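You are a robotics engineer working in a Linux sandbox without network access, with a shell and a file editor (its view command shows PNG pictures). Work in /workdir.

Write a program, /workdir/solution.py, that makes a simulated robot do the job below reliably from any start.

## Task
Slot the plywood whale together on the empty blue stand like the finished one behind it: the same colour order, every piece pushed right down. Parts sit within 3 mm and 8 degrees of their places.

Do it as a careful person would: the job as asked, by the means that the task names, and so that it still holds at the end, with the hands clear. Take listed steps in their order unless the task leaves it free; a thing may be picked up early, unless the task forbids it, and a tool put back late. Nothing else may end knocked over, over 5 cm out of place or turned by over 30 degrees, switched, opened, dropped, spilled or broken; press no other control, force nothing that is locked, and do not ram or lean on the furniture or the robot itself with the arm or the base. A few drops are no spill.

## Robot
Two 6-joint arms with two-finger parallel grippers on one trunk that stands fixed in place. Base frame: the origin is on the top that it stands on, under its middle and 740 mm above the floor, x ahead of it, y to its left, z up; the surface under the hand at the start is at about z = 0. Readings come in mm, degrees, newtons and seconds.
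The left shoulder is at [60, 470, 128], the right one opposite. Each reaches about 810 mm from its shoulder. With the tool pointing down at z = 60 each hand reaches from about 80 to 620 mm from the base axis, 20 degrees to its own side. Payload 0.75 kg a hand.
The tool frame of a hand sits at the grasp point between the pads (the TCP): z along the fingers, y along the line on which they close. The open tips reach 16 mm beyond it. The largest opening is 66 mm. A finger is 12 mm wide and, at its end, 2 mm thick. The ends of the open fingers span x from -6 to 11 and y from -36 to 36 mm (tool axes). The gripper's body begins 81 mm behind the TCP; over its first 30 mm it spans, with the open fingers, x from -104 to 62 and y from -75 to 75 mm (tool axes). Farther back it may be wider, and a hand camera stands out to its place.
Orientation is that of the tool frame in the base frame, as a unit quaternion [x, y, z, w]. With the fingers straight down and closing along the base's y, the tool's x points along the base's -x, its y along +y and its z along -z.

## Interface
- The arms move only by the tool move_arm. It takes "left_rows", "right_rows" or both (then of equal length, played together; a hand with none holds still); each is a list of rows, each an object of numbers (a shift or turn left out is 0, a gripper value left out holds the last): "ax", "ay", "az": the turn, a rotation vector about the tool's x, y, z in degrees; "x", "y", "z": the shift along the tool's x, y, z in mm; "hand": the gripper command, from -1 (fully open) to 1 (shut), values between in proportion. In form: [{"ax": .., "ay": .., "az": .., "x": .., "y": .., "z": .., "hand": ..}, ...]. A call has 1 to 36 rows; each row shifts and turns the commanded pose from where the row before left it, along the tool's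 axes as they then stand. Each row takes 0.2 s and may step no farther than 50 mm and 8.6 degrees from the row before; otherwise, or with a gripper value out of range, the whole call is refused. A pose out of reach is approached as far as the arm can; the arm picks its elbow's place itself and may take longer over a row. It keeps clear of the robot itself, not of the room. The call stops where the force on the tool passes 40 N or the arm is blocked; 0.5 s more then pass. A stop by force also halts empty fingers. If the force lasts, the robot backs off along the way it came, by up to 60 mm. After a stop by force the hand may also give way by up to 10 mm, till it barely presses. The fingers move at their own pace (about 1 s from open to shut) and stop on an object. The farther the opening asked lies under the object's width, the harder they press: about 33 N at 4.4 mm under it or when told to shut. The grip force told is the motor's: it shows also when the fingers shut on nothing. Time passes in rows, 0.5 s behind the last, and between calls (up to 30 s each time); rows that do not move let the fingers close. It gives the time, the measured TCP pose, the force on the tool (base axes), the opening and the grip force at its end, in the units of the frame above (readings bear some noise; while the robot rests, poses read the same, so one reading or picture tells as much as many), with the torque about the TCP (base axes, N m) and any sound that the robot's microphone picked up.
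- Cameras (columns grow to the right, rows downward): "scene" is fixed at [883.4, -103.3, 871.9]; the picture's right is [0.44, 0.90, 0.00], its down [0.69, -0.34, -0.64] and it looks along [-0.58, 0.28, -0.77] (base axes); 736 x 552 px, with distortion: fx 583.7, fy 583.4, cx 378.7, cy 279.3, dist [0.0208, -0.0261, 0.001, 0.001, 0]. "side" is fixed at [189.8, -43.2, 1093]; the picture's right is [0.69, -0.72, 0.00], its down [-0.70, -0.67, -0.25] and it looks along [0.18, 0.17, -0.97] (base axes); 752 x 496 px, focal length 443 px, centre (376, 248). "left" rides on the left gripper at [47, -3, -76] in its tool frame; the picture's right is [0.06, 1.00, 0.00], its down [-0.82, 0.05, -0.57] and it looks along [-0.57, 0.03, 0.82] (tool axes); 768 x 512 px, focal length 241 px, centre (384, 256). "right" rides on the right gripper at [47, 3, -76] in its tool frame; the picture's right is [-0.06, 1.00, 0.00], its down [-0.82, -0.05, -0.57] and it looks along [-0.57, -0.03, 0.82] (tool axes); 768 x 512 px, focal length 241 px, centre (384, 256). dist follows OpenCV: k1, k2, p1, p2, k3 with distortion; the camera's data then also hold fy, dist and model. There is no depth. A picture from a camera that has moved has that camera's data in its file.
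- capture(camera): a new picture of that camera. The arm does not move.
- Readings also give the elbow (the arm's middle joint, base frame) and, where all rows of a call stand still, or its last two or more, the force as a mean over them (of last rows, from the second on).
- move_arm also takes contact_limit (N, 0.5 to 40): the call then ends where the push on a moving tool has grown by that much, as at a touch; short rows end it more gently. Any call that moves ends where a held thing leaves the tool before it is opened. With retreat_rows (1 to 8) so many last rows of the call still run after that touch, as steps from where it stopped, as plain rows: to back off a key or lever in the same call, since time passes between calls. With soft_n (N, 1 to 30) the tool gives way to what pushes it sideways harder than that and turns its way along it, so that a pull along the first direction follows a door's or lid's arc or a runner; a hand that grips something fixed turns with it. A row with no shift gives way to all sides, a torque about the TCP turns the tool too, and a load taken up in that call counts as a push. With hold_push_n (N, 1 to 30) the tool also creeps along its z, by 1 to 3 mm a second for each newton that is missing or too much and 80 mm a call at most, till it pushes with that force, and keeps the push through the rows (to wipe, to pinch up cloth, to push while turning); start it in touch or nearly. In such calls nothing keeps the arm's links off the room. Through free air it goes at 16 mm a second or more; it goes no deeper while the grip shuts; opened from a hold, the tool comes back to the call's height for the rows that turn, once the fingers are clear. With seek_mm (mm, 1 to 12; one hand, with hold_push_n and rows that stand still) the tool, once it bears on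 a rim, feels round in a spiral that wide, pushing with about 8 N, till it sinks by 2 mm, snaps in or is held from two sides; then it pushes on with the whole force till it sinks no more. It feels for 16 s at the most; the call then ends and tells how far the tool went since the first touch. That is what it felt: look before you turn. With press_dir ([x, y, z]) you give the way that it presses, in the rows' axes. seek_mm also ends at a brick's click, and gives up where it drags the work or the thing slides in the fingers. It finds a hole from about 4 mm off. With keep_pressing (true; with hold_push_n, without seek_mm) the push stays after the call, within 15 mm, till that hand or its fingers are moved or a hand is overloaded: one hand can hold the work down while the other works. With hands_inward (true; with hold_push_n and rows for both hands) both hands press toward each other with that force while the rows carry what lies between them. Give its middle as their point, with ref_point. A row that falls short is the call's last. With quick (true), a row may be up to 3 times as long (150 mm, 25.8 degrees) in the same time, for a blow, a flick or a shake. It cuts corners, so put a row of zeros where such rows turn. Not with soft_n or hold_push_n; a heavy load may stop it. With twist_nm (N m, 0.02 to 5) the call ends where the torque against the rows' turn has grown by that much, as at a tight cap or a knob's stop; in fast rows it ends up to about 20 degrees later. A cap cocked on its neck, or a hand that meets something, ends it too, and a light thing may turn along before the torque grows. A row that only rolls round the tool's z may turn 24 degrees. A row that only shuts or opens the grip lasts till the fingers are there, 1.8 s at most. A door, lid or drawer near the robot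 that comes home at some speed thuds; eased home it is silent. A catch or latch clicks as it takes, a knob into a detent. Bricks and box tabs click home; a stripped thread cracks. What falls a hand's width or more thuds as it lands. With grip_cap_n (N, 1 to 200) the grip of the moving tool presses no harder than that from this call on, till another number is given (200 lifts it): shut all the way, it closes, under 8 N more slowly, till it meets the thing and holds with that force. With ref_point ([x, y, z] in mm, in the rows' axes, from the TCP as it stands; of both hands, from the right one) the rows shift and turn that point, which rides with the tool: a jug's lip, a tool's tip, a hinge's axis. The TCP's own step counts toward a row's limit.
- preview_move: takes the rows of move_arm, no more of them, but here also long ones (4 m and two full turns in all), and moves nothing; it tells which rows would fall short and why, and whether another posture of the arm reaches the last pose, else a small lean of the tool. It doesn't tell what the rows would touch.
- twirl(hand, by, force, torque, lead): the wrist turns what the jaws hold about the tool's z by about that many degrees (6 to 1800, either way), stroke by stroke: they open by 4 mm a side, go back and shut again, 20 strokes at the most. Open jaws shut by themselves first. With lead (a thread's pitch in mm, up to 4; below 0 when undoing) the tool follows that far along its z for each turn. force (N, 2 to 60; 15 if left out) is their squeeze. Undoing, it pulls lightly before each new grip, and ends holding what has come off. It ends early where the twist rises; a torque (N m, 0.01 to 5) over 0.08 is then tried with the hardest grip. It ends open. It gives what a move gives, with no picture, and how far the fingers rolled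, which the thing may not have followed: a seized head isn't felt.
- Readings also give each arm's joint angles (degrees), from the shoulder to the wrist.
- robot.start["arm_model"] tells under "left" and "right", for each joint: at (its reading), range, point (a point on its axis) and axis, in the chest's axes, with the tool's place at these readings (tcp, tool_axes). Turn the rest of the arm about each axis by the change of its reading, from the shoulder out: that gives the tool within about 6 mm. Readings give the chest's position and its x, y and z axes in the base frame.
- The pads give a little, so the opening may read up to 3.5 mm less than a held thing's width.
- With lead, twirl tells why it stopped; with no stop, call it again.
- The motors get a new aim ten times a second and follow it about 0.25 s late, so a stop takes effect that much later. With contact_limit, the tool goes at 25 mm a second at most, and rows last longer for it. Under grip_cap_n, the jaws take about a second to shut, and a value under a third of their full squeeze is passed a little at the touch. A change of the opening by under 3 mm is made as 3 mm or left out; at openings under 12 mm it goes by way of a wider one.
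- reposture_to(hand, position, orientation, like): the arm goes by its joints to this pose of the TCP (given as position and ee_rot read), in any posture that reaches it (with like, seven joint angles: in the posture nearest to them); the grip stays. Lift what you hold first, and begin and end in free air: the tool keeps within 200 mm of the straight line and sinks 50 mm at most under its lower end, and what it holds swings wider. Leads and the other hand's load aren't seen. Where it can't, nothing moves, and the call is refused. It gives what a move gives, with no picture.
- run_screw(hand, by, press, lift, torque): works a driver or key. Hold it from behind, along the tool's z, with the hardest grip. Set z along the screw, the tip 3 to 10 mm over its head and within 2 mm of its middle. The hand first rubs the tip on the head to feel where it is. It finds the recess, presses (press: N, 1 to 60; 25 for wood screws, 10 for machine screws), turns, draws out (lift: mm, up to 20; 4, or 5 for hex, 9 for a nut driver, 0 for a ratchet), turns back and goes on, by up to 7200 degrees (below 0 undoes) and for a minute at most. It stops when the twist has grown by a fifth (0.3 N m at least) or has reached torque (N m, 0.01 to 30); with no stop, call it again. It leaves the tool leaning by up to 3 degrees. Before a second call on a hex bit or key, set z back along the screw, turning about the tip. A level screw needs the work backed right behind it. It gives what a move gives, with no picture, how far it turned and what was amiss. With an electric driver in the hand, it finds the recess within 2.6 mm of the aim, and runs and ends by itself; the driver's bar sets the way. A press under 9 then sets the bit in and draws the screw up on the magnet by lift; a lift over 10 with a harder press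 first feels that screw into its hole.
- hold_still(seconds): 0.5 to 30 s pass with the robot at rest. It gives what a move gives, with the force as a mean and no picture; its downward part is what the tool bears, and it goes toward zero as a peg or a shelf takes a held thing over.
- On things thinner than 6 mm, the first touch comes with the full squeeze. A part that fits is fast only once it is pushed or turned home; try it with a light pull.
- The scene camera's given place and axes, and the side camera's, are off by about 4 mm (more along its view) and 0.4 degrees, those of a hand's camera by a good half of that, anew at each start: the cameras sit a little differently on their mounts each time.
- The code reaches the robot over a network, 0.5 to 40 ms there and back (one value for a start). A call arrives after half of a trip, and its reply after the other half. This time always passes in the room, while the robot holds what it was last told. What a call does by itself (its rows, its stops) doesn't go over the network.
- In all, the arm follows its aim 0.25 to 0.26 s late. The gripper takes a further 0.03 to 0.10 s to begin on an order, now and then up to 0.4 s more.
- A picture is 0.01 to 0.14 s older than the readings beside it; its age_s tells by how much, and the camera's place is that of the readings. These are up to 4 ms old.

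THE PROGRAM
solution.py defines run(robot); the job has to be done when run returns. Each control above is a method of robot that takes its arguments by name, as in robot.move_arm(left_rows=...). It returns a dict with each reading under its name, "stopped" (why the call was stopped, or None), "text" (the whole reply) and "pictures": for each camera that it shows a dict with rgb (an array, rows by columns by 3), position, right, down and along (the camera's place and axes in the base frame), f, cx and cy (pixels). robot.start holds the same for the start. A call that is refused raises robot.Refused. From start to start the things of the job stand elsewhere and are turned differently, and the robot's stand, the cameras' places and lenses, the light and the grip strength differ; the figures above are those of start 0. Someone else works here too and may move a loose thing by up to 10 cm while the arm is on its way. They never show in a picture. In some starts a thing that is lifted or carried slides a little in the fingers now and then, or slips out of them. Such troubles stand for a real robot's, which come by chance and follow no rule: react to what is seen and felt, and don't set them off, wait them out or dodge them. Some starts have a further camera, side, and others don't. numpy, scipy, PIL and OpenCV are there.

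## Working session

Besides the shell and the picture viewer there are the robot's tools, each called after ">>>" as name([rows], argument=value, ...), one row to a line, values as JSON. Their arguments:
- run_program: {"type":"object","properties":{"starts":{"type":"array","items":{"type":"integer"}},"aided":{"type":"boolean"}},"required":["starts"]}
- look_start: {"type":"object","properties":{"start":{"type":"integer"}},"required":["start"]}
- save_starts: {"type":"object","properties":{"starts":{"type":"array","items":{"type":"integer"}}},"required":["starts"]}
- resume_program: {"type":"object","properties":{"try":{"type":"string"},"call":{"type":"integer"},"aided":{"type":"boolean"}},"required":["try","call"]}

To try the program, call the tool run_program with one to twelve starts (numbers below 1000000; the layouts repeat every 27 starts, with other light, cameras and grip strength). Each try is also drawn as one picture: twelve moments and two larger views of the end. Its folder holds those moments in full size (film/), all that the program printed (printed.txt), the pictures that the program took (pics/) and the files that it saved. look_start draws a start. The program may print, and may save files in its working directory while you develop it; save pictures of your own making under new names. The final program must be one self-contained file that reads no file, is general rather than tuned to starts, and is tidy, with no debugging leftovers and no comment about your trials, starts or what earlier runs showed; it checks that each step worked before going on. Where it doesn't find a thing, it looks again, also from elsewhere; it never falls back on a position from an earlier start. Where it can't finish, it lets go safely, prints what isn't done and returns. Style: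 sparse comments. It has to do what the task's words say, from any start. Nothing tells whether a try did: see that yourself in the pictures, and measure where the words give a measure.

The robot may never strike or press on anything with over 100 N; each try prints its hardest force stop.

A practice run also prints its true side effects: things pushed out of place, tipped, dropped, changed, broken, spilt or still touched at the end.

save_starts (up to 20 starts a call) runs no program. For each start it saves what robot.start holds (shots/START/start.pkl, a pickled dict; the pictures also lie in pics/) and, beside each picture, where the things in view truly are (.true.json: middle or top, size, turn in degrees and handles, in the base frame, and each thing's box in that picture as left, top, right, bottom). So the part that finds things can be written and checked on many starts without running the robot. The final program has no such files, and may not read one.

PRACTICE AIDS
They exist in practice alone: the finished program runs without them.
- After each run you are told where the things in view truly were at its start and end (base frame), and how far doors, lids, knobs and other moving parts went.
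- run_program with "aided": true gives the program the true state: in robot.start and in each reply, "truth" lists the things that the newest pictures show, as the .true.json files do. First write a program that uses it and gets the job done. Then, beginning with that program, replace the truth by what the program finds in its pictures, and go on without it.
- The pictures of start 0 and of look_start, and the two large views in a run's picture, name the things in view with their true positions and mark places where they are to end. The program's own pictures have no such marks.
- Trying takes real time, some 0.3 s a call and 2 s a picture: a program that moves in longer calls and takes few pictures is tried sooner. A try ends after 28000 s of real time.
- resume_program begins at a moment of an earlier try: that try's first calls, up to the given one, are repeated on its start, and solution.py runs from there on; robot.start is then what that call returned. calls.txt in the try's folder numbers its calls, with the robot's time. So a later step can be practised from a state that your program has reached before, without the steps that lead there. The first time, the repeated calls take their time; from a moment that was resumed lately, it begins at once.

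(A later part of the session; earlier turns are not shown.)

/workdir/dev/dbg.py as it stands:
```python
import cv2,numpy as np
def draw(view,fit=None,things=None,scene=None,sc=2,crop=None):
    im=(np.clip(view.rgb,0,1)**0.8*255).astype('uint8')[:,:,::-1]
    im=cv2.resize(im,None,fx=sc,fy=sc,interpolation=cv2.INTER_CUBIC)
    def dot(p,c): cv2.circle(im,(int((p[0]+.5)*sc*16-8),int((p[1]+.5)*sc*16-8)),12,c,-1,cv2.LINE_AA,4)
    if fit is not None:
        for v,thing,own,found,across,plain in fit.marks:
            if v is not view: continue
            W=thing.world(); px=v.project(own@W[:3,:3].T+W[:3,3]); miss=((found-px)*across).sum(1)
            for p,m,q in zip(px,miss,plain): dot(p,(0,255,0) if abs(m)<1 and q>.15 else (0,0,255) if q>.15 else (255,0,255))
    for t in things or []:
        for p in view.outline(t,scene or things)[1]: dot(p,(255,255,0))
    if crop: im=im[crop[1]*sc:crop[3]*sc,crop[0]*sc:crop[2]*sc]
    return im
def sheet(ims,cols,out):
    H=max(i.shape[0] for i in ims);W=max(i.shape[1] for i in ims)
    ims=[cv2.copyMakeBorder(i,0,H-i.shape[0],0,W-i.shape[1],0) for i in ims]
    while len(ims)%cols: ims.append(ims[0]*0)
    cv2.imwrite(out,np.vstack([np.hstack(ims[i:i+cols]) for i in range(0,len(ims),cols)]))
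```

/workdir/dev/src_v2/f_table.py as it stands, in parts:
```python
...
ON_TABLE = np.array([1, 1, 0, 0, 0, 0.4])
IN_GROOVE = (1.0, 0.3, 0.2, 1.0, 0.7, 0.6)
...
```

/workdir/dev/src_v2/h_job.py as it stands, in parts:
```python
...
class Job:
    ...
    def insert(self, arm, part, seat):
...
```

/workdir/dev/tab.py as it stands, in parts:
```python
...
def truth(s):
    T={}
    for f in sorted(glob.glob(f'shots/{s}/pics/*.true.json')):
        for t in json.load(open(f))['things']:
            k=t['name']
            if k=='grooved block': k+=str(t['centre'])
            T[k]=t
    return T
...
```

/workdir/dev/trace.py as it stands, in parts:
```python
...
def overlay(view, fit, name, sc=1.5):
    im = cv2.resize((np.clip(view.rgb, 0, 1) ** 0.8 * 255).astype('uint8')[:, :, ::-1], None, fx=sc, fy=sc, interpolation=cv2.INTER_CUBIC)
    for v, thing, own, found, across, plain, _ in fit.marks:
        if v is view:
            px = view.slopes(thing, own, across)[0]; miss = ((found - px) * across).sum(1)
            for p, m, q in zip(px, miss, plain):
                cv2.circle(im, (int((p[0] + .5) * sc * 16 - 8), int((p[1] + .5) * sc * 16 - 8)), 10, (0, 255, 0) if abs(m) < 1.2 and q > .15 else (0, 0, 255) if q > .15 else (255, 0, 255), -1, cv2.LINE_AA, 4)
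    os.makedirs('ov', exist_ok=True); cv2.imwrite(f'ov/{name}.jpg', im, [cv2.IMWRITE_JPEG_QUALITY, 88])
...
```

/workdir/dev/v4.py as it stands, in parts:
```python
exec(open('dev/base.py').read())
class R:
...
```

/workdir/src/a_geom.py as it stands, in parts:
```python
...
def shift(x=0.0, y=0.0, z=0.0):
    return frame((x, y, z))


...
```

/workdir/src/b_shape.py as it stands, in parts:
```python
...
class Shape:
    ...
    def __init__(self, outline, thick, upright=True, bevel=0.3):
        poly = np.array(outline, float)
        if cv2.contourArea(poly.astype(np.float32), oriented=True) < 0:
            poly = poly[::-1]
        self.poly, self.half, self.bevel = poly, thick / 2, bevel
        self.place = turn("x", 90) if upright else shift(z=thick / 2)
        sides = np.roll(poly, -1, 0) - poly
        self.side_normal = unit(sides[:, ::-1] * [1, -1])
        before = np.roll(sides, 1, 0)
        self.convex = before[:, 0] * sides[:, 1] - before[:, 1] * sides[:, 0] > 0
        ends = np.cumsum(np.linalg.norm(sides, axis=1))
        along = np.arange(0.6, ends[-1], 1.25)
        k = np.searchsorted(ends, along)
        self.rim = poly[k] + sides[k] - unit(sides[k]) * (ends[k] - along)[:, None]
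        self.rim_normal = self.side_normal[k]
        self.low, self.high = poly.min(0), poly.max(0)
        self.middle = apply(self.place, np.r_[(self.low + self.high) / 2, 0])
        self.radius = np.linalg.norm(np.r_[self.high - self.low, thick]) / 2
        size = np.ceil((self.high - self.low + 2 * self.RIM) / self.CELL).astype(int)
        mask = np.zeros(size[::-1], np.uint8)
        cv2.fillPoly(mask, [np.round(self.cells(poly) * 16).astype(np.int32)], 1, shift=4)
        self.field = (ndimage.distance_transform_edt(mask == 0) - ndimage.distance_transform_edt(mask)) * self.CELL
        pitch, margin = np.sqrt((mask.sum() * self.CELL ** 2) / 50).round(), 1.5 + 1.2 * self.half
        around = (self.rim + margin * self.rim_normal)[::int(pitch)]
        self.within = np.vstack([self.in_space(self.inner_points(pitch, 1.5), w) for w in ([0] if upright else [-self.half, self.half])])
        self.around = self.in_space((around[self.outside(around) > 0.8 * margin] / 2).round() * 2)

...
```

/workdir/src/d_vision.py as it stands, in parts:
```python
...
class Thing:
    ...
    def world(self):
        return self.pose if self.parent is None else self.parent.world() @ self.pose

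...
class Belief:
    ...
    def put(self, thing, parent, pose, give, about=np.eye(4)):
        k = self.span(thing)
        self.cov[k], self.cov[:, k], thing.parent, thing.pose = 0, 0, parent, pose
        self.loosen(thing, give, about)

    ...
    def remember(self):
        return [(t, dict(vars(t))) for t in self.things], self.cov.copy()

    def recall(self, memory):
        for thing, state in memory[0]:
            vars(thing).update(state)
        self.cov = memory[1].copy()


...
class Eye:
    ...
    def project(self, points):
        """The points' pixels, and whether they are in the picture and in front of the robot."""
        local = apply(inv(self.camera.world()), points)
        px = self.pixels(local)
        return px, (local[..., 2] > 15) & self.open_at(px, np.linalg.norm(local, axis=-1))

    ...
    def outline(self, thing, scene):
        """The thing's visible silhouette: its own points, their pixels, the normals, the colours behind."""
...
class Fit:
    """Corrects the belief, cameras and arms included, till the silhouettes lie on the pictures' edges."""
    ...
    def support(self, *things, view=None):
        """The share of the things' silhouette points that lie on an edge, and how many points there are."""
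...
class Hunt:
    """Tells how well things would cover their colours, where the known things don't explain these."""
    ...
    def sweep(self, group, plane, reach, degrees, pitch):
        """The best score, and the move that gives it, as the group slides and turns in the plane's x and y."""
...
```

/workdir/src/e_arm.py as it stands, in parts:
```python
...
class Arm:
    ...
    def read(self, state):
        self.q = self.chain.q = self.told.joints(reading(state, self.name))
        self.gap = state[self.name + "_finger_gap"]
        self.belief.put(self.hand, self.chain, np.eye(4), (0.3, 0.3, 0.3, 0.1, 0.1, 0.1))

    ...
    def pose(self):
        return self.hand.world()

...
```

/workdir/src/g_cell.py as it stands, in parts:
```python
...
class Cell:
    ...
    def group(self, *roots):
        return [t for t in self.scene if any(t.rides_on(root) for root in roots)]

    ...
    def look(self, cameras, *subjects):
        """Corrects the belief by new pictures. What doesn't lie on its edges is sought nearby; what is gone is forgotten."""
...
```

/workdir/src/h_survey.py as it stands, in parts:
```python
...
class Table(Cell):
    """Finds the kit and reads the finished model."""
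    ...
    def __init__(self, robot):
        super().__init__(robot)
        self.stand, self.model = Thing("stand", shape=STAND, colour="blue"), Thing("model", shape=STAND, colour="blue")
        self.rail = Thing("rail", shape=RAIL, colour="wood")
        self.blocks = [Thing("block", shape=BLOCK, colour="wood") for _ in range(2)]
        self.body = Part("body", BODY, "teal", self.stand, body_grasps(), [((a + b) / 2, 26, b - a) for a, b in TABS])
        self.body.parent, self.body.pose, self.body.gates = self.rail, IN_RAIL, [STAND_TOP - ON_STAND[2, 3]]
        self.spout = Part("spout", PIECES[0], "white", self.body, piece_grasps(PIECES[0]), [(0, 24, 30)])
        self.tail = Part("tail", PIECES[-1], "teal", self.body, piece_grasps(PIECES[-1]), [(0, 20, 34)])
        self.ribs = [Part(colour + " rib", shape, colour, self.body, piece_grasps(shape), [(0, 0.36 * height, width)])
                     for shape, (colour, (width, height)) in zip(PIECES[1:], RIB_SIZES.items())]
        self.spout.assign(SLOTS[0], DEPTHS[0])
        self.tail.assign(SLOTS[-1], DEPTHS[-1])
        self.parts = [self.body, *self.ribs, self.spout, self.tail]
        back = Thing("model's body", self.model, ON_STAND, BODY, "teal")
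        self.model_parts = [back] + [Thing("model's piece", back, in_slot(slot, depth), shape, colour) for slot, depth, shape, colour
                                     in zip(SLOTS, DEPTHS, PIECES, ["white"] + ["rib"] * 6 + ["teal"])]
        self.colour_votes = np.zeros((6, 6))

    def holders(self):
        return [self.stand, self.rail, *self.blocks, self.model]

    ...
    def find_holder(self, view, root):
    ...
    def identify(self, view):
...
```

```bash
cd /workdir; cat dev/src_v2/h_job.py; cat dev/trace.py dev/mock.py dev/tab.py dev/m.py
```

```text
# ---------------------------------------------------------------- the job

PARKED = np.array([5, -35, 115, 0, 80, 0.0])
EFFORT = np.array([1, 1, 1, 0.5, 0.5, 0.35])


class Job:
    def __init__(self, robot):
        self.robot, self.belief, self.rng = robot, Belief(), np.random.default_rng(0)
        self.arms = [Arm(name, robot, self.belief) for name in ("left", "right")]
        self.fixtures = fixtures([arm.told for arm in self.arms])
        self.cameras = {arm.name: arm.camera for arm in self.arms}
        self.balance = {}
        for name, picture in robot.start["pictures"].items():
            self.balance[name] = table_balance(picture["rgb"])
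            if name not in self.cameras:
                self.cameras[name] = Thing(name, pose=camera_pose(picture))
                self.belief.loosen(self.cameras[name], (4, 4, 7, 0.4, 0.4, 0.4))
        self.stand = Thing("stand", shape=STAND, colour="blue")
        self.body = Part("body", BODY, "teal", self.stand, [shift(z=SEAT)], 24 - SEAT, body_grasps())
        self.pieces = []
        for shape, slot, depth, name, colour in zip(PIECES, SLOTS, DEPTHS, ["spout", *RIB_COLOURS, "tail"], ["white", *RIB_COLOURS, "teal"]):
            seats = [shift(slot[0], 0, slot[1] - depth) @ turn("z", yaw) for yaw in (90, -90)]
            self.pieces.append(Part(name, shape, colour, self.body, seats, max(slot[2:]) - slot[1] + depth, piece_grasps(shape)))
        self.scene = []

    def other(self, arm):
        return self.arms[arm is self.arms[0]]

    def robot_balls(self):
        return np.vstack([self.fixtures] + [arm.balls(hand=hand_balls(max(arm.gap, PLY))) for arm in self.arms])

    def room(self, arm=None, but=None):
        """What is in an arm's way; without an arm, what is in the way of both."""
        things = [t for t in self.scene if t is not but and not any(t.rides_on(each.hand) for each in self.arms)]
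        return Room(things, self.fixtures if arm is None else np.vstack([self.fixtures, self.other(arm).balls()]))

    # moving

    def go(self, arm, q, margin=22):
        """Travels through free air; parks the other arm if it is in the way."""
        for _ in range(2):
            room = self.room(arm)
            if room.clearance(*arm.chain.balls(q, arm.bulk())) > 1:
                way = find_way(arm.chain, arm.bulk(), room, arm.q, q, margin, self.rng)
                if way is not None:
                    return arm.travel(way)
            if q is not PARKED:
                self.park(self.other(arm))
            margin *= 0.6
        raise Stuck(f"no way for the {arm.name} arm")

    def park(self, arm):
        if abs(arm.q - PARKED).max() > 5:
            self.go(arm, PARKED)

    # looking

    def capture(self, name):
        picture = self.robot.capture(camera=name)["pictures"][name]
        return View(picture, self.cameras[name], self.robot_balls(), self.balance[name])

    def look(self, *arms):
        """Corrects the belief by new pictures, leaving out the things that aren't where they were."""
        views = [self.capture(arm.name) for arm in arms]
        seen = [t for t in self.scene if t.colour not in ("", "wood")]
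        coarse = [v for v in views if self.belief.spread(v.camera, self.stand)[3:].max() > 0.7]
        memory = self.belief.remember()
        fit = Fit(self.belief, views, seen, self.scene, coarse)
        missing = [t for t in seen if fit.support(t)[0] < 0.3 and fit.support(t)[1] > 0]
        if missing:
            self.belief.recall(memory)
            fit = Fit(self.belief, views, [t for t in seen if t not in missing] or seen, self.scene, coarse)
        return fit

    def calibrate(self, arm):
        """Looks at the things from the postures in which the hand's true place is least known."""
        if arm.gap < WIDE - 5:
            arm.grip(WIDE)
        room, hand = self.room(arm), arm.bulk()
        targets = [self.stand, self.body, *self.pieces[1:7:2], *self.pieces[2:7:2]]
        poses = np.vstack([viewpoints(arm, apply(t.world(), t.shape.middle), self.rng, 150, (190, 280), (35, 80))[0] for t in targets])
        poses = self.rng.permutation(poses)[:120]
        poses = poses[room.clearance(*arm.chain.balls(poses, hand)) > 50]
        k = self.belief.span(arm.chain)
        for count in range(6):
            doubt = np.array([np.trace(J @ self.belief.cov[k, k] @ J.T) for J in map(arm.chain.jacobian, poses)])
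            effort = np.linalg.norm((poses - arm.q) * EFFORT, axis=1)
            self.go(arm, poses[np.argmax(np.log(doubt) - effort / (60 if count == 0 else 250))], 40)
            self.look(arm)

    def watch(self, arm, part, poses):
        """Brings the free arm to where its camera best sees the part at these poses."""
        holder = self.other(arm)
        postures = holder.chain.joints(np.array(poses) @ inv(part.pose))
        bodies = [holder.balls(q) for q in postures]
        foot = np.mean([T[:3, 3] for T in poses], axis=0) + [0, 0, 15]
        q, cameras = viewpoints(arm, foot, self.rng, 4000, (150, 300), (15, 65))
        rays = foot - cameras[:, :3, 3]
        cost = (np.linalg.norm(rays, axis=1) / 100 - 2.5 * abs(unit(rays) @ poses[0][:3, 1])
                + np.linalg.norm((q - arm.q) * EFFORT, axis=1) / 150)
        room, hand = Room(self.room().things, np.vstack([self.fixtures, *bodies])), hand_balls(WIDE)
        order = np.argsort(cost)[:400]
        order = order[room.clearance(*arm.chain.balls(q[order], hand), far=30) > 24][:25]
        if not len(order):
            raise Stuck(f"no view of the {part.name}")
        others = [t for t in self.scene if t is not part]
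        for k in order:
            for T, posture in zip(poses, postures):
                balls = np.vstack([self.fixtures, holder.balls(posture, hand_balls(PLY)), arm.balls(q[k], hand)])
                eye = Eye(self.robot.start["pictures"][arm.name], Thing("eye", pose=cameras[k]), balls)
                ghost = Thing("ghost", pose=T, shape=part.shape)
                own, _, across, _ = eye.outline(ghost, others + [ghost])
                J = eye.slopes(ghost, own, across)[1]
                cov = np.linalg.inv(J.T @ J / 4 + np.diag(1 / np.square([4, 1, 4, 1, 5, 1])))
                cost[k] += 5 * np.sqrt(cov.diagonal() @ [1, 0, 1, 0, 1, 0]) / len(poses)
        if arm.gap < WIDE - 5:
            arm.grip(WIDE)
        self.go(arm, q[order[cost[order].argmin()]])

    # deciding who holds a part, and how

    def plan(self, part):
        """The cheapest steps (arm, grasp, where it takes over) that bring the part to a seat, and that seat."""
        room, here = self.room(but=part), part.world()
        states = [(arm, price, grasp) for arm in self.arms for price, grasp in part.grasps]
        holder = next((arm for arm in self.arms if arm.load is part), None)
        if holder is None:
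            starts = [(strain(arm, [here @ g, here @ g @ BACK_OFF, shift(z=60) @ here @ g], OPEN, room, 2.5) + price / 2, arm, g)
                      for arm, price, g in states]
        else:
            starts = [(0, holder, inv(part.pose))]
        ends = []
        for arm, price, g in states + ([] if holder is None else [(holder, 0, starts[0][2])]):
            for seat in part.seats:
                T = part.host.world() @ seat @ g
                cost = strain(arm, [T, T @ BACK_OFF, shift(z=part.sink + 22) @ T], LOOSE, room, 1.5) + price
                if np.isfinite(cost):
                    ends.append((cost, arm, g, seat))
        routes = [(first + last + 8 * (a is not b), a, g, b, h, seat) for first, a, g in starts if np.isfinite(first)
                  for last, b, h, seat in ends if a is not b or g is h]
        for _, a, g, b, h, seat in sorted(routes, key=lambda route: route[0])[:1500]:
            if a is b:
                return [(a, g, None)], seat
            if hands_apart(g, h) > 6:
                place = meeting_place(a, g, b, h, room, self.rng)
                if place is not None:
                    return [(a, g, None), (b, h, place)], seat
        raise Stuck(f"the {part.name} is out of reach")

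    # handling

    def take(self, arm, part, grasp):
        """From just in front of the part: moves in and shuts."""
        arm.line(part.world() @ grasp @ shift(z=-12))
        arm.line(part.world() @ grasp, 4)
        arm.settle(part.world() @ grasp, 1.2)
        pose = inv(arm.pose()) @ part.world()
        arm.grip(0)
        if not 2 < arm.gap < PLY + 2:
            raise Stuck(f"the {part.name} isn't in the fingers")
        self.belief.put(part, arm.hand, flush(pose), IN_HAND, shift(*apply(grasp, PAD)))
        arm.load = part

    def pick(self, arm, part, grasp):
        if abs(arm.gap - OPEN) > 3:
            arm.grip(OPEN)
        self.go(arm, arm.chain.joints(part.world() @ grasp @ BACK_OFF))
        self.look(arm)
        holder = part.parent
        self.take(arm, part, grasp)
        arm.line(shift(z=24) @ arm.pose(), 5, free=False)
        arm.line(shift(z=30) @ arm.pose(), 12)
        self.belief.loosen(holder, ON_TABLE)

    def hand_over(self, part, taker, grasp, place):
        giver = self.other(taker)
        self.go(giver, giver.chain.joints(place @ inv(part.pose)))
        self.watch(taker, part, [part.world()])
        self.loosen_grip(giver)
        self.look(taker)
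        taker.grip(OPEN)
        self.go(taker, taker.chain.joints(part.world() @ grasp @ BACK_OFF), 15)
        self.look(taker)
        self.take(taker, part, grasp)
        giver.load = None
        giver.grip(OPEN)
        giver.line(giver.pose() @ BACK_OFF, 8)

    def loosen_grip(self, arm):
        self.belief.loosen(arm.load, IN_HAND, inv(arm.load.pose) @ shift(*PAD))

    def insert(self, arm, part, seat):
        def above(height):
            return part.host.world() @ shift(z=height) @ seat

        def hand(height):
            return above(height) @ inv(part.pose)

        watcher = self.other(arm)
        self.go(arm, arm.chain.joints(hand(part.sink + 20)))
        self.watch(watcher, part, [above(part.sink + 10), above(0)])
        self.loosen_grip(arm)
        self.look(watcher, arm)
        for height in (12, 7, 3):
            arm.line(hand(part.sink + height), 4)
        self.look(watcher, arm)
        arm.settle(hand(part.sink + 1), 0.7, part.pose[:3, 3])
        for height in (part.sink - 8, part.sink / 2 - 8, -2, -7):
            arm.line(hand(height), 4, free=False)
            self.loosen_grip(arm)
            self.belief.loosen(self.stand, ON_TABLE / 2)
            self.belief.loosen(self.body, IN_STAND)
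            self.look(watcher)
        arm.grip(LOOSE)
        arm.load = None
        self.belief.put(part, part.host, seat, np.array(IN_STAND if part is self.body else IN_SLOT) + [0, 0, 3, 0, 0, 0])
        arm.line(arm.pose() @ BACK_OFF, 8)
        self.look(watcher, arm)

    def fit(self, part):
        steps, seat = self.plan(part)
        self.pick(steps[0][0], part, steps[0][1])
        for arm, grasp, place in steps[1:]:
            self.hand_over(part, arm, grasp, place)
        self.insert(steps[-1][0], part, seat)


def flush(pose):
    """A plate's pose in the hand once the pads lie flat on it."""
    normal = pose[:3, 1] * np.sign(pose[1, 1])
    pose = shift(*PAD) @ from_vec(np.r_[0, 0, 0, np.degrees(np.cross(normal, [0, 1, 0]))]) @ shift(*-PAD) @ pose
    return shift(y=-pose[1, 3]) @ pose


# ---- practice only: logging, overlays, recording
import pickle, time, os, functools, traceback
np.set_printoptions(precision=2, suppress=True, linewidth=220)
LOG = []
T0 = time.time()
STATE = {'n': 0, 'depth': 0, 'calls': 0, 'job': None}
def log(*a):
    with open('log.txt', 'a') as f: print('%3d' % STATE['calls'], ' ' * STATE['depth'], *a, file=f)
class Recorder:
    def __init__(s, robot): s.robot = robot; s.start = robot.start; s.Refused = robot.Refused
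    def __getattr__(s, name):
        def call(**k):
            STATE['calls'] += 1
            r = getattr(s.robot, name)(**k)
            LOG.append((name, k, {a: b for a, b in r.items() if a != 'pictures'}, {c: {a: b for a, b in p.items() if a != 'rgb'} for c, p in r.get('pictures', {}).items()}))
            if name == 'move_arm':
                STATE['last'] = r
                if r['stopped'] or any(w in r['text'] for w in ('short', 'ound', 'thud', 'click', 'clear')): log('TEXT', r['stopped'], r['text'][:400].replace('\n', ' | '))
            return r
        return call
def overlay(view, fit, name, sc=1.5):
    im = cv2.resize((np.clip(view.rgb, 0, 1) ** 0.8 * 255).astype('uint8')[:, :, ::-1], None, fx=sc, fy=sc, interpolation=cv2.INTER_CUBIC)
    for v, thing, own, found, across, plain, _ in fit.marks:
        if v is view:
            px = view.slopes(thing, own, across)[0]; miss = ((found - px) * across).sum(1)
            for p, m, q in zip(px, miss, plain):
                cv2.circle(im, (int((p[0] + .5) * sc * 16 - 8), int((p[1] + .5) * sc * 16 - 8)), 10, (0, 255, 0) if abs(m) < 1.2 and q > .15 else (0, 0, 255) if q > .15 else (255, 0, 255), -1, cv2.LINE_AA, 4)
    os.makedirs('ov', exist_ok=True); cv2.imwrite(f'ov/{name}.jpg', im, [cv2.IMWRITE_JPEG_QUALITY, 88])
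def nm(a):
    if isinstance(a, (Thing, Arm)): return a.name
    if isinstance(a, (int, float, str, np.floating)): return str(a if isinstance(a, str) else round(float(a), 1))
    return '.'
def traced(cls, name, after=None, head=True):
    f = getattr(cls, name)
    @functools.wraps(f)
    def g(self, *a, **k):
        if head: log(name, *[nm(x) for x in a if nm(x) != '.'])
        STATE['depth'] += 1; t = time.process_time()
        try:
            r = f(self, *a, **k)
            if after: after(self, r, time.process_time() - t, *a, **k)
            return r
        except Stuck as e:
            if not getattr(e, 'told', 0): log('STUCK', e); e.told = 1
            raise
        finally: STATE['depth'] -= 1
    setattr(cls, name, g)
def after_follow(arm, r, t, path, free=True):
    d = arm.pose()[:3, 3] - arm.chain.tool(path[-1])[:3, 3]; s = STATE['last']
    log('>', arm.name[0], len(path), 'free' if free else 'push', 'miss', d.round(1), (arm.q - path[-1]), 'gap', arm.gap, 'F', np.round(s[arm.name + '_ft_force']), 'q', arm.q.round().astype(int))
SHOTS = []
def after_look(job, fit, t, *arms):
    if fit is None: return
    views = list(dict.fromkeys(m[0] for m in fit.marks))
    for k, v in enumerate(views):
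        overlay(v, fit, '%03d_%s' % (STATE['calls'], v.camera.name))
    things = list(dict.fromkeys(m[1] for m in fit.marks))
    log('look', *[v.camera.name[0] for v in views], '%.1fs' % t, 'chi %.0f' % fit.surprise, ' '.join('%s %.2f/%d' % (x.name[:3], *fit.support(x)) for x in things))
    for p in [job.body] + job.pieces:
        if p in job.scene and p.host in job.scene and np.linalg.norm(p.offset()[:2]) < 20 and p is STATE.get('part'):
            log('    ', p.name, 'off', p.offset(), 'sd', job.belief.spread(p, p.host), 'in', p.parent.name, to_vec(p.pose) if p.parent is not p.host else '')
    SHOTS.append((STATE['calls'], [v.camera.name for v in views], {c: x.world() for c, x in job.cameras.items()}, {x.name: x.world() for x in job.scene}, {a.name: (a.q, a.gap, a.pose()) for a in job.arms}, nm(STATE.get('part'))))
def tilt_of(g): return '%.0f@%.0f,%.0f' % (np.degrees(np.arctan2(g[2, 0] * -1, -g[2, 2])), *apply(g, PAD)[[0, 2]])
def after_plan(job, r, t, part):
    STATE['part'] = part; log('%.1fs' % t, [(a.name, tilt_of(g), None if p is None else to_vec(p).round()) for a, g, p in r[0]])
def install():
    traced(Arm, 'follow', after_follow, False); traced(Arm, 'grip', lambda a, r, t, g: log('gap', a.gap, STATE['last'][a.name + '_grasp_force']))
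    traced(Job, 'look', after_look, False); traced(Job, 'plan', after_plan)
    for n in TRACE:
        if hasattr(Job, n): traced(Job, n)
TRACE = ['calibrate', 'watch', 'take', 'pick', 'hand_over', 'insert', 'park', 'survey', 'press', 'recover', 'check', 'let_go', 'search']
def from_truth(job, truth, noise=0.0):
    rng = np.random.default_rng(1); B = job.belief; T = {}
    names = {'spout': 0, 'red': 1, 'orange': 2, 'yellow': 3, 'green': 4, 'blue whale rib': 5, 'purple': 6, 'tail': 7}
    holders = []
    for t in truth:
        n = t['name']; P = on_table(*t['centre'][:2], t['yaw'])
        if 'stand' in n: B.put(job.stand, None, P, ON_TABLE * 2); job.scene.append(job.stand)
        elif 'rail' in n or 'block' in n:
            x = Thing(n.split()[1], shape=RAIL if 'rail' in n else BLOCK, colour='wood'); B.put(x, None, P, ON_TABLE * 2); job.scene.append(x); holders.append(x)
        elif 'model' in n: job.scene.append(Thing('model', None, P, Shape(rounded_box(290, 100, 10), 188, False)))
    for t in truth:
        n = t['name']; P = on_table(*t['centre'][:2], t['yaw'])
        part = job.body if 'body' in n else next((job.pieces[i] for k, i in names.items() if k in n), None)
        if part is None: continue
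        P = P @ (shift(-16, 0, 8) if part is job.body else turn('z', -90) @ shift(z=8))
        h = min(holders, key=lambda x: np.linalg.norm(x.pose[:2, 3] - P[:2, 3]))
        B.put(part, h, inv(h.pose) @ P, IN_GROOVE); job.scene.append(part)
def finish(job):
    pickle.dump((LOG, SHOTS, {k: v for k, v in job.robot.start.items() if k != 'pictures'}, job.balance), open('rec.pkl', 'wb'))
    for a in job.arms: log(a.name, 'base', to_vec(a.chain.parent.pose), 'off', a.chain.offsets, 'cam', a.camera.pose[:3, 3], 'fr', a.friction)
    print('real %.0f cpu %.0f calls %d' % (time.time() - T0, time.process_time(), STATE['calls']))
# kinematic dry run with still pictures
import sys,pickle,os,time
sys.path.insert(0,'/workdir/dev'); import tab
os.chdir('/workdir'); exec(open('solution.py').read())
class Mock:
    class Refused(Exception): pass
    def __init__(s,n):
        s.start=pickle.load(open(f'shots/{n}/start.pkl','rb')); s.start['truth']=list(tab.truth(n).values()); s.r=dict(s.start); s.calls=0; s.rows=0; s.pics=0
    def move_arm(s,**k):
        s.r=dict(s.r); s.calls+=1
        for h in ('left','right'):
            T=frame(s.r[h+'_position'],Rotation.from_quat(s.r[h+'_ee_rot']).as_matrix()); rows=k.get(h+'_rows') or []; assert len(rows)<=36
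            for r in rows:
                v=np.array([r.get(a,0) for a in ('x','y','z','ax','ay','az')],float); assert np.linalg.norm(v[:3])<=50 and np.linalg.norm(v[3:])<=8.6,v
                T=T@from_vec(v); s.rows+=1
                if 'hand' in r: s.r[h+'_finger_gap']=max(33*(1-r['hand']),4.5)
            s.r[h+'_position']=T[:3,3]; s.r[h+'_ee_rot']=Rotation.from_matrix(T[:3,:3]).as_quat()
        return s.r
    def hold_still(s,seconds): return s.r
    def capture(s,camera): s.pics+=1; return {'pictures':{camera:s.start['pictures'][camera]}}
if '--blind' in sys.argv: Job.look=lambda s,*a: None
m=Mock(int(sys.argv[1])); os.makedirs('/tmp/m'+sys.argv[1],exist_ok=True); os.chdir('/tmp/m'+sys.argv[1]); open('log.txt','w'); t=time.time(); run(m); print('calls',m.calls,'rows',m.rows,'pics',m.pics,'time',time.time()-t)
import json,glob,pickle,numpy as np
def truth(s):
    T={}
    for f in sorted(glob.glob(f'shots/{s}/pics/*.true.json')):
        for t in json.load(open(f))['things']:
            k=t['name']
            if k=='grooved block': k+=str(t['centre'])
            T[k]=t
    return T
if __name__=='__main__':
  for s in range(40):
    T=truth(s); d=pickle.load(open(f'shots/{s}/start.pkl','rb'))
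    print('---',s, list(d['pictures']), 'scene',d['pictures']['scene']['position'],d['pictures']['scene']['rgb'].shape,d['pictures']['scene']['f'],'L',d['left_position'],'R',d['right_position'],'sh',d['arm_model']['left']['point'][1],d['chest position'])
    if s<28:
      print('; '.join(f"{k.replace('whale ','').split('[')[0]} {int(t['centre'][0])},{int(t['centre'][1])}@{int(t['yaw'])}" for k,t in T.items()))
import sys,cv2,numpy as np,os,glob
# m.py run cols scale [crop] prefixes...
run=sys.argv[1]; cols=int(sys.argv[2]); sc=float(sys.argv[3]); fs=sys.argv[4:]; crop=None
ims=[]
for a in fs:
    if ',' in a: crop=list(map(int,a.split(','))); continue
    for f in sorted(glob.glob(f'runs/{run}/ov/{a}*.jpg') if not a.startswith('p') else glob.glob(f'runs/{run}/pics/{a[1:]}*.png')):
        im=cv2.imread(f); k=1 if a.startswith('p') else 1.5
        if crop: im=im[int(crop[1]*k):int(crop[3]*k),int(crop[0]*k):int(crop[2]*k)]
        im=cv2.resize(im,None,fx=sc/k,fy=sc/k,interpolation=cv2.INTER_CUBIC if sc>k else cv2.INTER_AREA)
        cv2.putText(im,os.path.basename(f)[:-4],(4,16),0,0.55,(0,0,255),2); ims.append(im)
H=max(i.shape[0] for i in ims);W=max(i.shape[1] for i in ims)
ims=[cv2.copyMakeBorder(i,0,H-i.shape[0],0,W-i.shape[1],0) for i in ims]
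while len(ims)%cols: ims.append(ims[0]*0)
cv2.imwrite('dev/a.png',np.vstack([np.hstack(ims[i:i+cols]) for i in range(0,len(ims),cols)]))
```

```bash
cd /workdir; python3 - <<'E'
import re
p='src/d_vision.py'; s=open(p).read()
s=s.replace("""        self.cov = memory[1].copy()
""","""        self.things, self.cov = [thing for thing, _ in memory[0]], memory[1].copy()
""")
open(p,'w').write(s)
p='src/h_survey.py'; s=open(p).read()
s=s.replace("""        self.body.parent, self.body.pose, self.body.gates = self.rail, IN_RAIL, [STAND_TOP - ON_STAND[2, 3]]
""","""        self.body.gates = [STAND_TOP - ON_STAND[2, 3]]
        self.belief.put(self.body, self.rail, IN_RAIL, IN_GROOVE)
""")
s=s.replace("self.colour_votes = np.zeros((6, 6))","self.colour_votes, self.lost_at = np.zeros((6, 6)), None")
open(p,'w').write(s)
E
(ONE=1 timeout 500 python3 dev/v4.py $(seq 0 9) > /tmp/a.txt 2>&1 &  ONE=1 timeout 500 python3 dev/v4.py $(seq 10 19) > /tmp/b.txt 2>&1; wait); cat /tmp/a.txt /tmp/b.txt
```

```text
0 sc:SRbBBroygbpst le:+s ri:+s MISSING ['model'] [] 13s
Traceback (most recent call last):
  File "/workdir/dev/v4.py", line 7, in <module>
    had=list(J.scene); v=J.look([cam],*J.roots())[0][0]; J.identify(v)
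                         ~~~~~~^^^^^^^^^^^^^^^^^^
  File "<string>", line 1120, in look
  File "<string>", line 1102, in slack
AttributeError: 'Shape' object has no attribute 'upright'
Traceback (most recent call last):
  File "/workdir/dev/v4.py", line 7, in <module>
    had=list(J.scene); v=J.look([cam],*J.roots())[0][0]; J.identify(v)
                         ~~~~~~^^^^^^^^^^^^^^^^^^
  File "<string>", line 1120, in look
  File "<string>", line 1102, in slack
AttributeError: 'Shape' object has no attribute 'upright'
```

```bash
cd /workdir; sed -i 's/self.poly, self.half, self.bevel = poly, thick \/ 2, bevel/self.poly, self.half, self.bevel, self.upright = poly, thick \/ 2, bevel, upright/' src/b_shape.py
(ONE=1 timeout 500 python3 dev/v4.py $(seq 0 9) > /tmp/a.txt 2>&1 &  ONE=1 timeout 500 python3 dev/v4.py $(seq 10 19) > /tmp/b.txt 2>&1; wait); cat /tmp/a.txt /tmp/b.txt
```

```text
0 sc:SRbBBroygbpst le:+s ri:+s MISSING ['model'] [] 11s
1 sc:SRbBMrgpt+s le:+s ri:+s MISSING ['block', 'orange rib', 'yellow rib', 'blue rib', 'spout'] [] 11s
2 sc:RbBoyb le: ri: MISSING ['stand', 'block', 'model', 'red rib', 'green rib', 'purple rib', 'spout', 'tail'] [] 6s
3 sc:SRbM+s le:Boybs+s ri:+s MISSING ['block', 'red rib', 'green rib', 'purple rib', 'tail'] [] 4s
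4 sc:BMoy+c le:+c ri:+c MISSING ['stand', 'rail', 'block', 'body', 'red rib', 'green rib', 'blue rib', 'purple rib', 'spout', 'tail'] [] 3s
5 sc:SRb+s le:Boybs+s ri:+s MISSING ['block', 'model', 'red rib', 'green rib', 'purple rib', 'tail'] [] 7s
6 sc:SRbBoybs+s le:+s ri:+s MISSING ['block', 'model', 'red rib', 'green rib', 'purple rib', 'tail'] [] 5s
7 sc:SRb+s le:+s ri:Brgt+s MISSING ['block', 'model', 'orange rib', 'yellow rib', 'blue rib', 'purple rib', 'spout'] [] 3s
8 sc:SRbBMoybs+c+s le:+c+s ri:+c+s MISSING ['block', 'red rib', 'green rib', 'purple rib', 'tail'] [] 9s
9 sc:SRbBMoybs+c+s le:+c+s ri:+c+s MISSING ['block', 'red rib', 'green rib', 'purple rib', 'tail'] [] 7s
10 sc:SRbBBMroygbpst+c le:+c ri:+c MISSING [] [] 21s
11 sc:SRb+s le:+s ri:+s MISSING ['block', 'block', 'model', 'red rib', 'orange rib', 'yellow rib', 'green rib', 'blue rib', 'purple rib', 'spout', 'tail'] [] 4s
12 sc:Boybs le: ri:S+s MISSING ['rail', 'block', 'model', 'body', 'red rib', 'green rib', 'purple rib', 'tail'] [] 4s
13 sc:SM+c+s le:+c+s ri:Rb+c+s MISSING ['block', 'block', 'red rib', 'orange rib', 'yellow rib', 'green rib', 'blue rib', 'purple rib', 'spout', 'tail'] [] 3s
14 sc:SRbM+s le:+s ri:+s MISSING ['block', 'block', 'red rib', 'orange rib', 'yellow rib', 'green rib', 'blue rib', 'purple rib', 'spout', 'tail'] [] 3s
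15 sc:SRbBoybs+s le:+s ri:+s MISSING ['block', 'model', 'red rib', 'green rib', 'purple rib', 'tail'] [] 6s
16 sc:SM+c+s le:Boybs+c+s ri:+c+s MISSING ['rail', 'block', 'body', 'red rib', 'green rib', 'purple rib', 'tail'] [] 5s
17 sc:Boybs le:Bp ri:rgt MISSING ['stand', 'rail', 'model', 'body'] [] 5s
18 sc:SRbBMrgpt+c+s le:+c+s ri:+c+s MISSING ['block', 'orange rib', 'yellow rib', 'blue rib', 'spout'] [] 9s
19 sc:SRbBoybs+s le:+s ri:+s MISSING ['block', 'model', 'red rib', 'green rib', 'purple rib', 'tail'] [] 7s
```

```bash
cd /workdir; cat > dev/v5.py <<'E'
exec(open('dev/base.py').read())
class R:
    def capture(s,camera): return {'pictures':s.start['pictures']}
ims=[]
_a=Table.accept
def acc(s,view,group,parent,pose,give):
    st=dict(vars(group[0])); before=s.belief.remember(); s.belief.put(group[0],parent,pose,give); s.scene+=group
    f=Fit(s.belief,[view],group,s.scene); sup=f.support(*group); p=group[0].world()[:3,3].round()
    s.belief.recall(before); vars(group[0]).update(st); s.scene=s.scene[:-len(group)]
    r=_a(s,view,group,parent,pose,give)
    if not r or group[0] in s.holders(): print('    accept',group[0].name,p,'%.2f/%d'%sup,r)
    return r
Table.accept=acc
_s=Hunt.sweep
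def sw(s,group,plane,reach,*a):
    r=_s(s,group,plane,reach,*a)
    if reach[0]>100: print('  sweep',group[0].name,group[0].colour,'%.2f'%r[0],(r[1]@group[0].world())[:2,3].round())
    return r
Hunt.sweep=sw
for n in map(int,sys.argv[1:]):
    r=R(); r.start=pickle.load(open(f'shots/{n}/start.pkl','rb')); TR=tab.truth(n); J=Table(r); print('==',n,[(k[:7],np.round(t['centre'][:2]).astype(int).tolist()) for k,t in TR.items() if any(w in k for w in ('stand','rail','block','model'))])
    v=J.look([J.fixed[0]])[0][0]; J.identify(v)
    im=(np.clip(v.rgb,0,1)**.8*255).astype('uint8')[:,:,::-1].copy(); im[v.cover<4000]//=2
    for t in J.scene:
        for p in v.outline(t,J.scene)[1]: cv2.circle(im,(int(p[0]*16),int(p[1]*16)),8,(0,0,255),-1,cv2.LINE_AA,4)
    cv2.putText(im,str(n),(5,25),0,1,(0,0,255),2); ims.append(cv2.resize(im,(736,552)))
while len(ims)%2: ims.append(ims[0]*0)
cv2.imwrite('dev/a.png',np.vstack([np.hstack(ims[i:i+2]) for i in range(0,len(ims),2)]))
E
timeout 300 python3 dev/v5.py 2 11 14 17 4 13
```

```text
== 2 [('blue wh', [153, 9]), ('grooved', [297, -7]), ('grooved', [211, -304]), ('finishe', [391, 308]), ('grooved', [154, 265])]
  sweep stand blue 0.57 [136.  21.]
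  sweep rail wood 0.37 [283.   7.]
    accept rail [284.   6.   0.] 0.85/168 True
  sweep block wood 0.55 [ 199. -294.]
    accept block [ 198. -292.    0.] 0.69/102 True
  sweep block wood 0.54 [136. 273.]
    accept block [137. 274.   0.] 0.56/115 False
  sweep model blue 0.32 [353. 301.]
    accept model [349. 302.   0.] 0.19/297 False
    accept spout [ 204. -313.    8.] 0.53/30 False
    accept spout [ 204. -313.    8.] 0.53/30 False
== 11 [('blue wh', [276, 51]), ('grooved', [317, 359]), ('grooved', [91, 150]), ('grooved', [144, -244]), ('finishe', [-2, -212])]
  sweep stand blue 0.97 [276.  49.]
    accept stand [276.  50.   0.] 1.00/144 True
  sweep rail wood 0.37 [ 87. 147.]
    accept rail [ 89. 147.   0.] 0.93/95 True
  sweep block wood 0.55 [ 150. -238.]
    accept block [ 147. -241.    0.] 0.47/172 False
  sweep block wood 0.55 [ 150. -238.]
    accept block [ 147. -241.    0.] 0.47/172 False
  sweep model blue 0.33 [318. 336.]
    accept model [311. 342.   0.] 0.08/318 False
== 14 [('blue wh', [262, 76]), ('grooved', [213, 370]), ('grooved', [171, -255]), ('grooved', [108, 123])]
  sweep stand blue 0.90 [276.  70.]
    accept stand [274.  72.   0.] 1.00/171 True
  sweep rail wood 0.57 [122. 119.]
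    accept rail [121. 118.   0.] 0.94/245 True
  sweep block wood 0.60 [ 185. -259.]
    accept block [ 183. -259.    0.] 0.53/171 False
  sweep block wood 0.60 [ 185. -259.]
    accept block [ 183. -259.    0.] 0.53/171 False
  sweep model blue 0.48 [-116. -210.]
    accept model [-117. -212.    0.] 0.79/571 True
== 17 [('blue wh', [227, -23]), ('grooved', [296, -316]), ('grooved', [218, 275]), ('grooved', [97, 56]), ('finishe', [-77, -219])]
  sweep stand blue 0.26 [ -88. -231.]
  sweep rail wood 0.13 [ -95. -224.]
  sweep block wood 0.37 [213. 280.]
    accept block [212. 278.   0.] 0.85/96 True
  sweep block wood 0.08 [ 318. -252.]
  sweep model blue 0.34 [ -53. -224.]
    accept model [ -54. -222.    0.] 0.28/312 False
== 4 [('blue wh', [197, -16]), ('grooved', [195, 254]), ('grooved', [97, 4]), ('grooved', [111, -256])]
  sweep stand blue 0.52 [-242. -224.]
  sweep rail wood 0.22 [-319. -196.]
  sweep block wood 0.38 [206. 252.]
    accept block [206. 252.   0.] 0.86/84 True
  sweep block wood 0.10 [ 115. -329.]
  sweep model blue 0.46 [-242. -224.]
    accept model [-240. -224.    0.] 0.68/317 True
    accept blue rib [194. 191.   8.] 0.78/9 False
    accept blue rib [194. 191.   8.] 0.78/9 False
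== 13 [('blue wh', [156, -40]), ('grooved', [285, 16]), ('grooved', [87, 210]), ('grooved', [49, -267]), ('finishe', [422, 321])]
  sweep stand blue 0.89 [164. -49.]
    accept stand [164. -44.   0.] 1.00/132 True
  sweep rail wood 0.53 [297.  -7.]
    accept rail [298.  -3.   0.] 0.40/205 False
  sweep block wood 0.36 [ 94. 189.]
    accept block [ 94. 189.   0.] 0.35/108 False
  sweep block wood 0.36 [ 94. 189.]
    accept block [ 94. 189.   0.] 0.35/108 False
  sweep model blue 0.48 [430. 329.]
    accept model [429. 326.   0.] 0.81/509 True
```

View /workdir/dev/a.png

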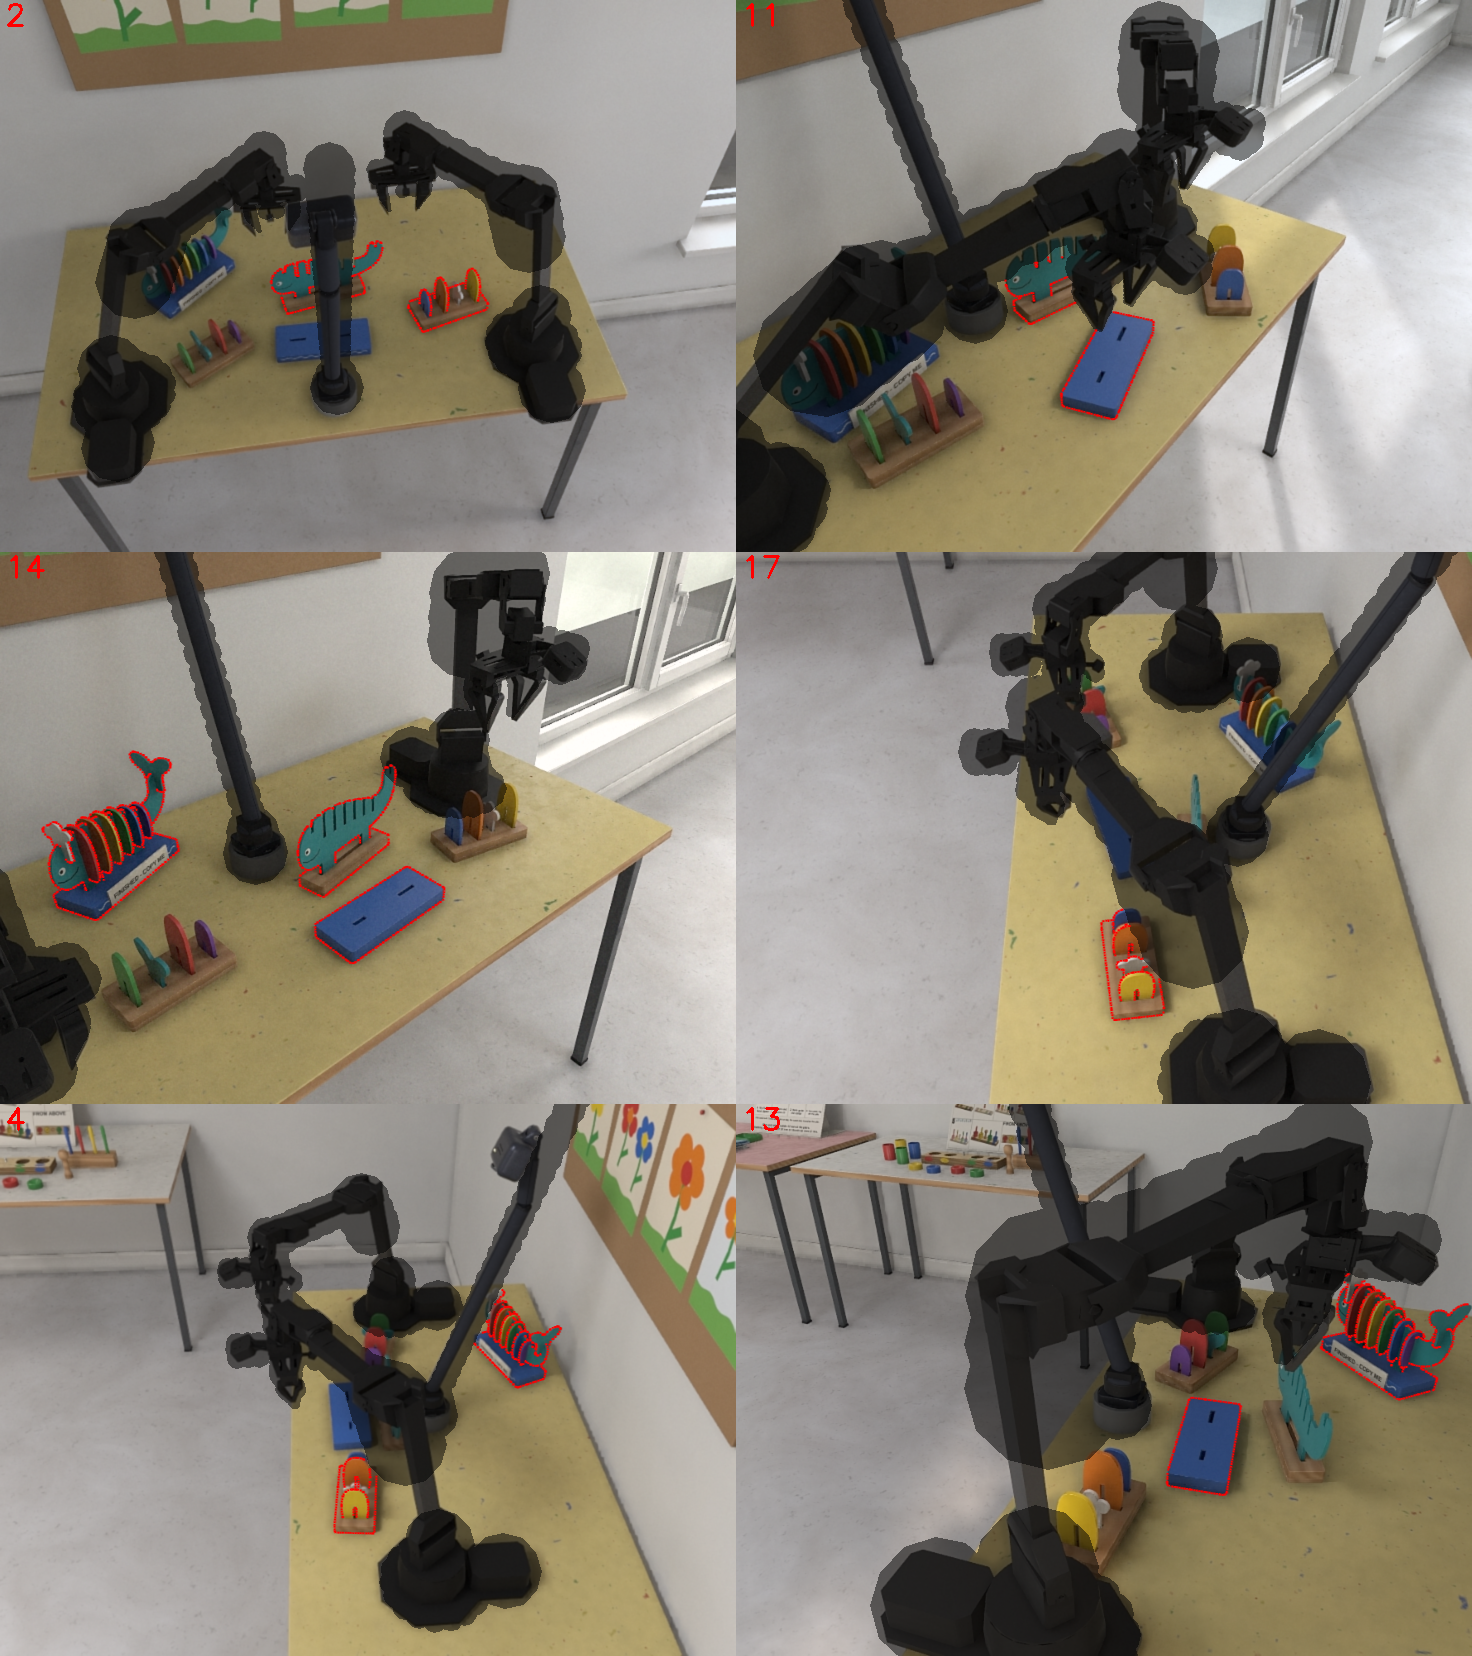

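```bash
cd /workdir; python3 - <<'E'
import sys; sys.path.insert(0,'dev'); import tab, numpy as np
for n in (0,11,14):
    T=tab.truth(n)
    for k,t in T.items(): print(n,k[:22],np.round(t['centre'],1),t.get('size'),t['yaw'])
E
cat > dev/v6.py <<'E'
exec(open('dev/base.py').read())
class R:
    def capture(s,camera): return {'pictures':s.start['pictures']}
ims=[]
for n in map(int,sys.argv[1:]):
    r=R(); r.start=pickle.load(open(f'shots/{n}/start.pkl','rb')); J=Table(r)
    v=J.look([J.fixed[0]])[0][0]
    for root in J.holders()[:2]: J.find_holder(v,root)
    b=J.blocks[0]; b.pose=shift(150,0); sc,mv=Hunt([v],J.scene).sweep([b],b.pose,(470,600),90,7)
    J.belief.put(b,None,mv@b.pose,7*ON_TABLE); J.scene.append(b); f=Fit(J.belief,[v],[b],J.scene); overlay(v,f,'x',5)
    c=(v.project(b.pose[:3,3]+[0,0,30])[0]*5).astype(int); im=cv2.imread('ov/x.jpg')[max(c[1]-300,0):c[1]+300,max(c[0]-380,0):c[0]+380]; ims.append(cv2.resize(im,(760,600))); print(sc,f.support(b))
cv2.imwrite('dev/a.png',np.vstack([np.hstack(ims[i:i+2]) for i in range(0,len(ims),2)]))
E
timeout 200 python3 dev/v6.py 11 14 13 1; rm -rf ov
```

```text
0 blue whale stand [260.  80.  12.] [220.0, 90.0, 24.0] 89.0
0 whale body [137. 146.  78.] [278.0, 6.0, 139.0] 71.0
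0 red whale rib [ 351. -196.   61.] [6.0, 58.0, 106.0] 56.0
0 orange whale rib [292. 304.  60.] [6.0, 58.0, 104.0] 59.0
0 yellow whale rib [335. 376.  58.] [6.0, 56.0, 99.0] 59.0
0 green whale rib [ 304. -265.   54.] [6.0, 53.0, 91.0] 56.0
0 blue whale rib [270. 268.  48.] [6.0, 49.0, 81.0] 59.0
0 purple whale rib [ 375. -161.   43.] [6.0, 44.0, 70.0] 56.0
0 whale tail [ 327. -230.   43.] [6.0, 87.0, 71.0] 56.0
0 whale spout [313. 340.  43.] [6.0, 54.0, 71.0] 59.0
0 grooved block[339.0, - [ 339. -213.   11.] [176.0, 84.0, 22.0] 56.0
0 grooved block[302.0, 3 [302. 322.  11.] [176.0, 84.0, 22.0] 59.0
0 grooved rail [132. 131.  11.] [200.0, 56.0, 22.0] 71.0
0 finished whale model [  52. -210.   92.] [278.0, 93.0, 183.0] 124.0
11 blue whale stand [276.  51.  12.] [220.0, 90.0, 24.0] -71.0
11 whale body [ 95. 165.  78.] [278.0, 6.0, 139.0] 76.0
11 red whale rib [ 149. -223.   61.] [6.0, 58.0, 106.0] 78.0
11 orange whale rib [330. 343.  60.] [6.0, 58.0, 104.0] 127.0
11 yellow whale rib [279. 410.  58.] [6.0, 56.0, 99.0] 127.0
11 green whale rib [ 131. -305.   54.] [6.0, 53.0, 91.0] 78.0
11 blue whale rib [355. 309.  48.] [6.0, 49.0, 81.0] 127.0
11 purple whale rib [ 158. -182.   43.] [6.0, 44.0, 70.0] 78.0
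11 whale tail [ 140. -264.   43.] [6.0, 87.0, 71.0] 78.0
11 whale spout [305. 376.  43.] [6.0, 54.0, 71.0] 127.0
11 grooved block[317.0, 3 [317. 359.  11.] [176.0, 84.0, 22.0] 127.0
11 grooved rail [ 91. 150.  11.] [200.0, 56.0, 22.0] 76.0
11 grooved block[144.0, - [ 144. -244.   11.] [176.0, 84.0, 22.0] 78.0
11 finished whale model [  -2. -212.   92.] [278.0, 93.0, 183.0] 96.0
14 blue whale stand [262.  76.  12.] [220.0, 90.0, 24.0] -85.0
14 whale body [104. 138.  78.] [278.0, 6.0, 139.0] 104.0
14 red whale rib [ 169. -234.   61.] [6.0, 58.0, 106.0] 95.0
14 orange whale rib [209. 350.  60.] [6.0, 58.0, 104.0] 79.0
14 yellow whale rib [225. 432.  58.] [6.0, 56.0, 99.0] 79.0
14 green whale rib [ 177. -318.   54.] [6.0, 53.0, 91.0] 95.0
14 blue whale rib [201. 309.  48.] [6.0, 49.0, 81.0] 79.0
14 purple whale rib [ 165. -192.   43.] [6.0, 44.0, 70.0] 95.0
14 whale tail [ 173. -276.   43.] [6.0, 87.0, 71.0] 95.0
14 whale spout [217. 391.  43.] [6.0, 54.0, 71.0] 79.0
14 grooved block[213.0, 3 [213. 370.  11.] [176.0, 84.0, 22.0] 79.0
14 grooved block[171.0, - [ 171. -255.   11.] [176.0, 84.0, 22.0] 95.0
14 grooved rail [108. 123.  11.] [200.0, 56.0, 22.0] 104.0
0.54802316 (np.float64(0.47093023255813954), 172)
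0.6010334 (np.float64(0.5321637426900585), 171)
0.36110786 (np.float64(0.35185185185185186), 108)
0.455605 (np.float64(0.6035502958579881), 169)
```

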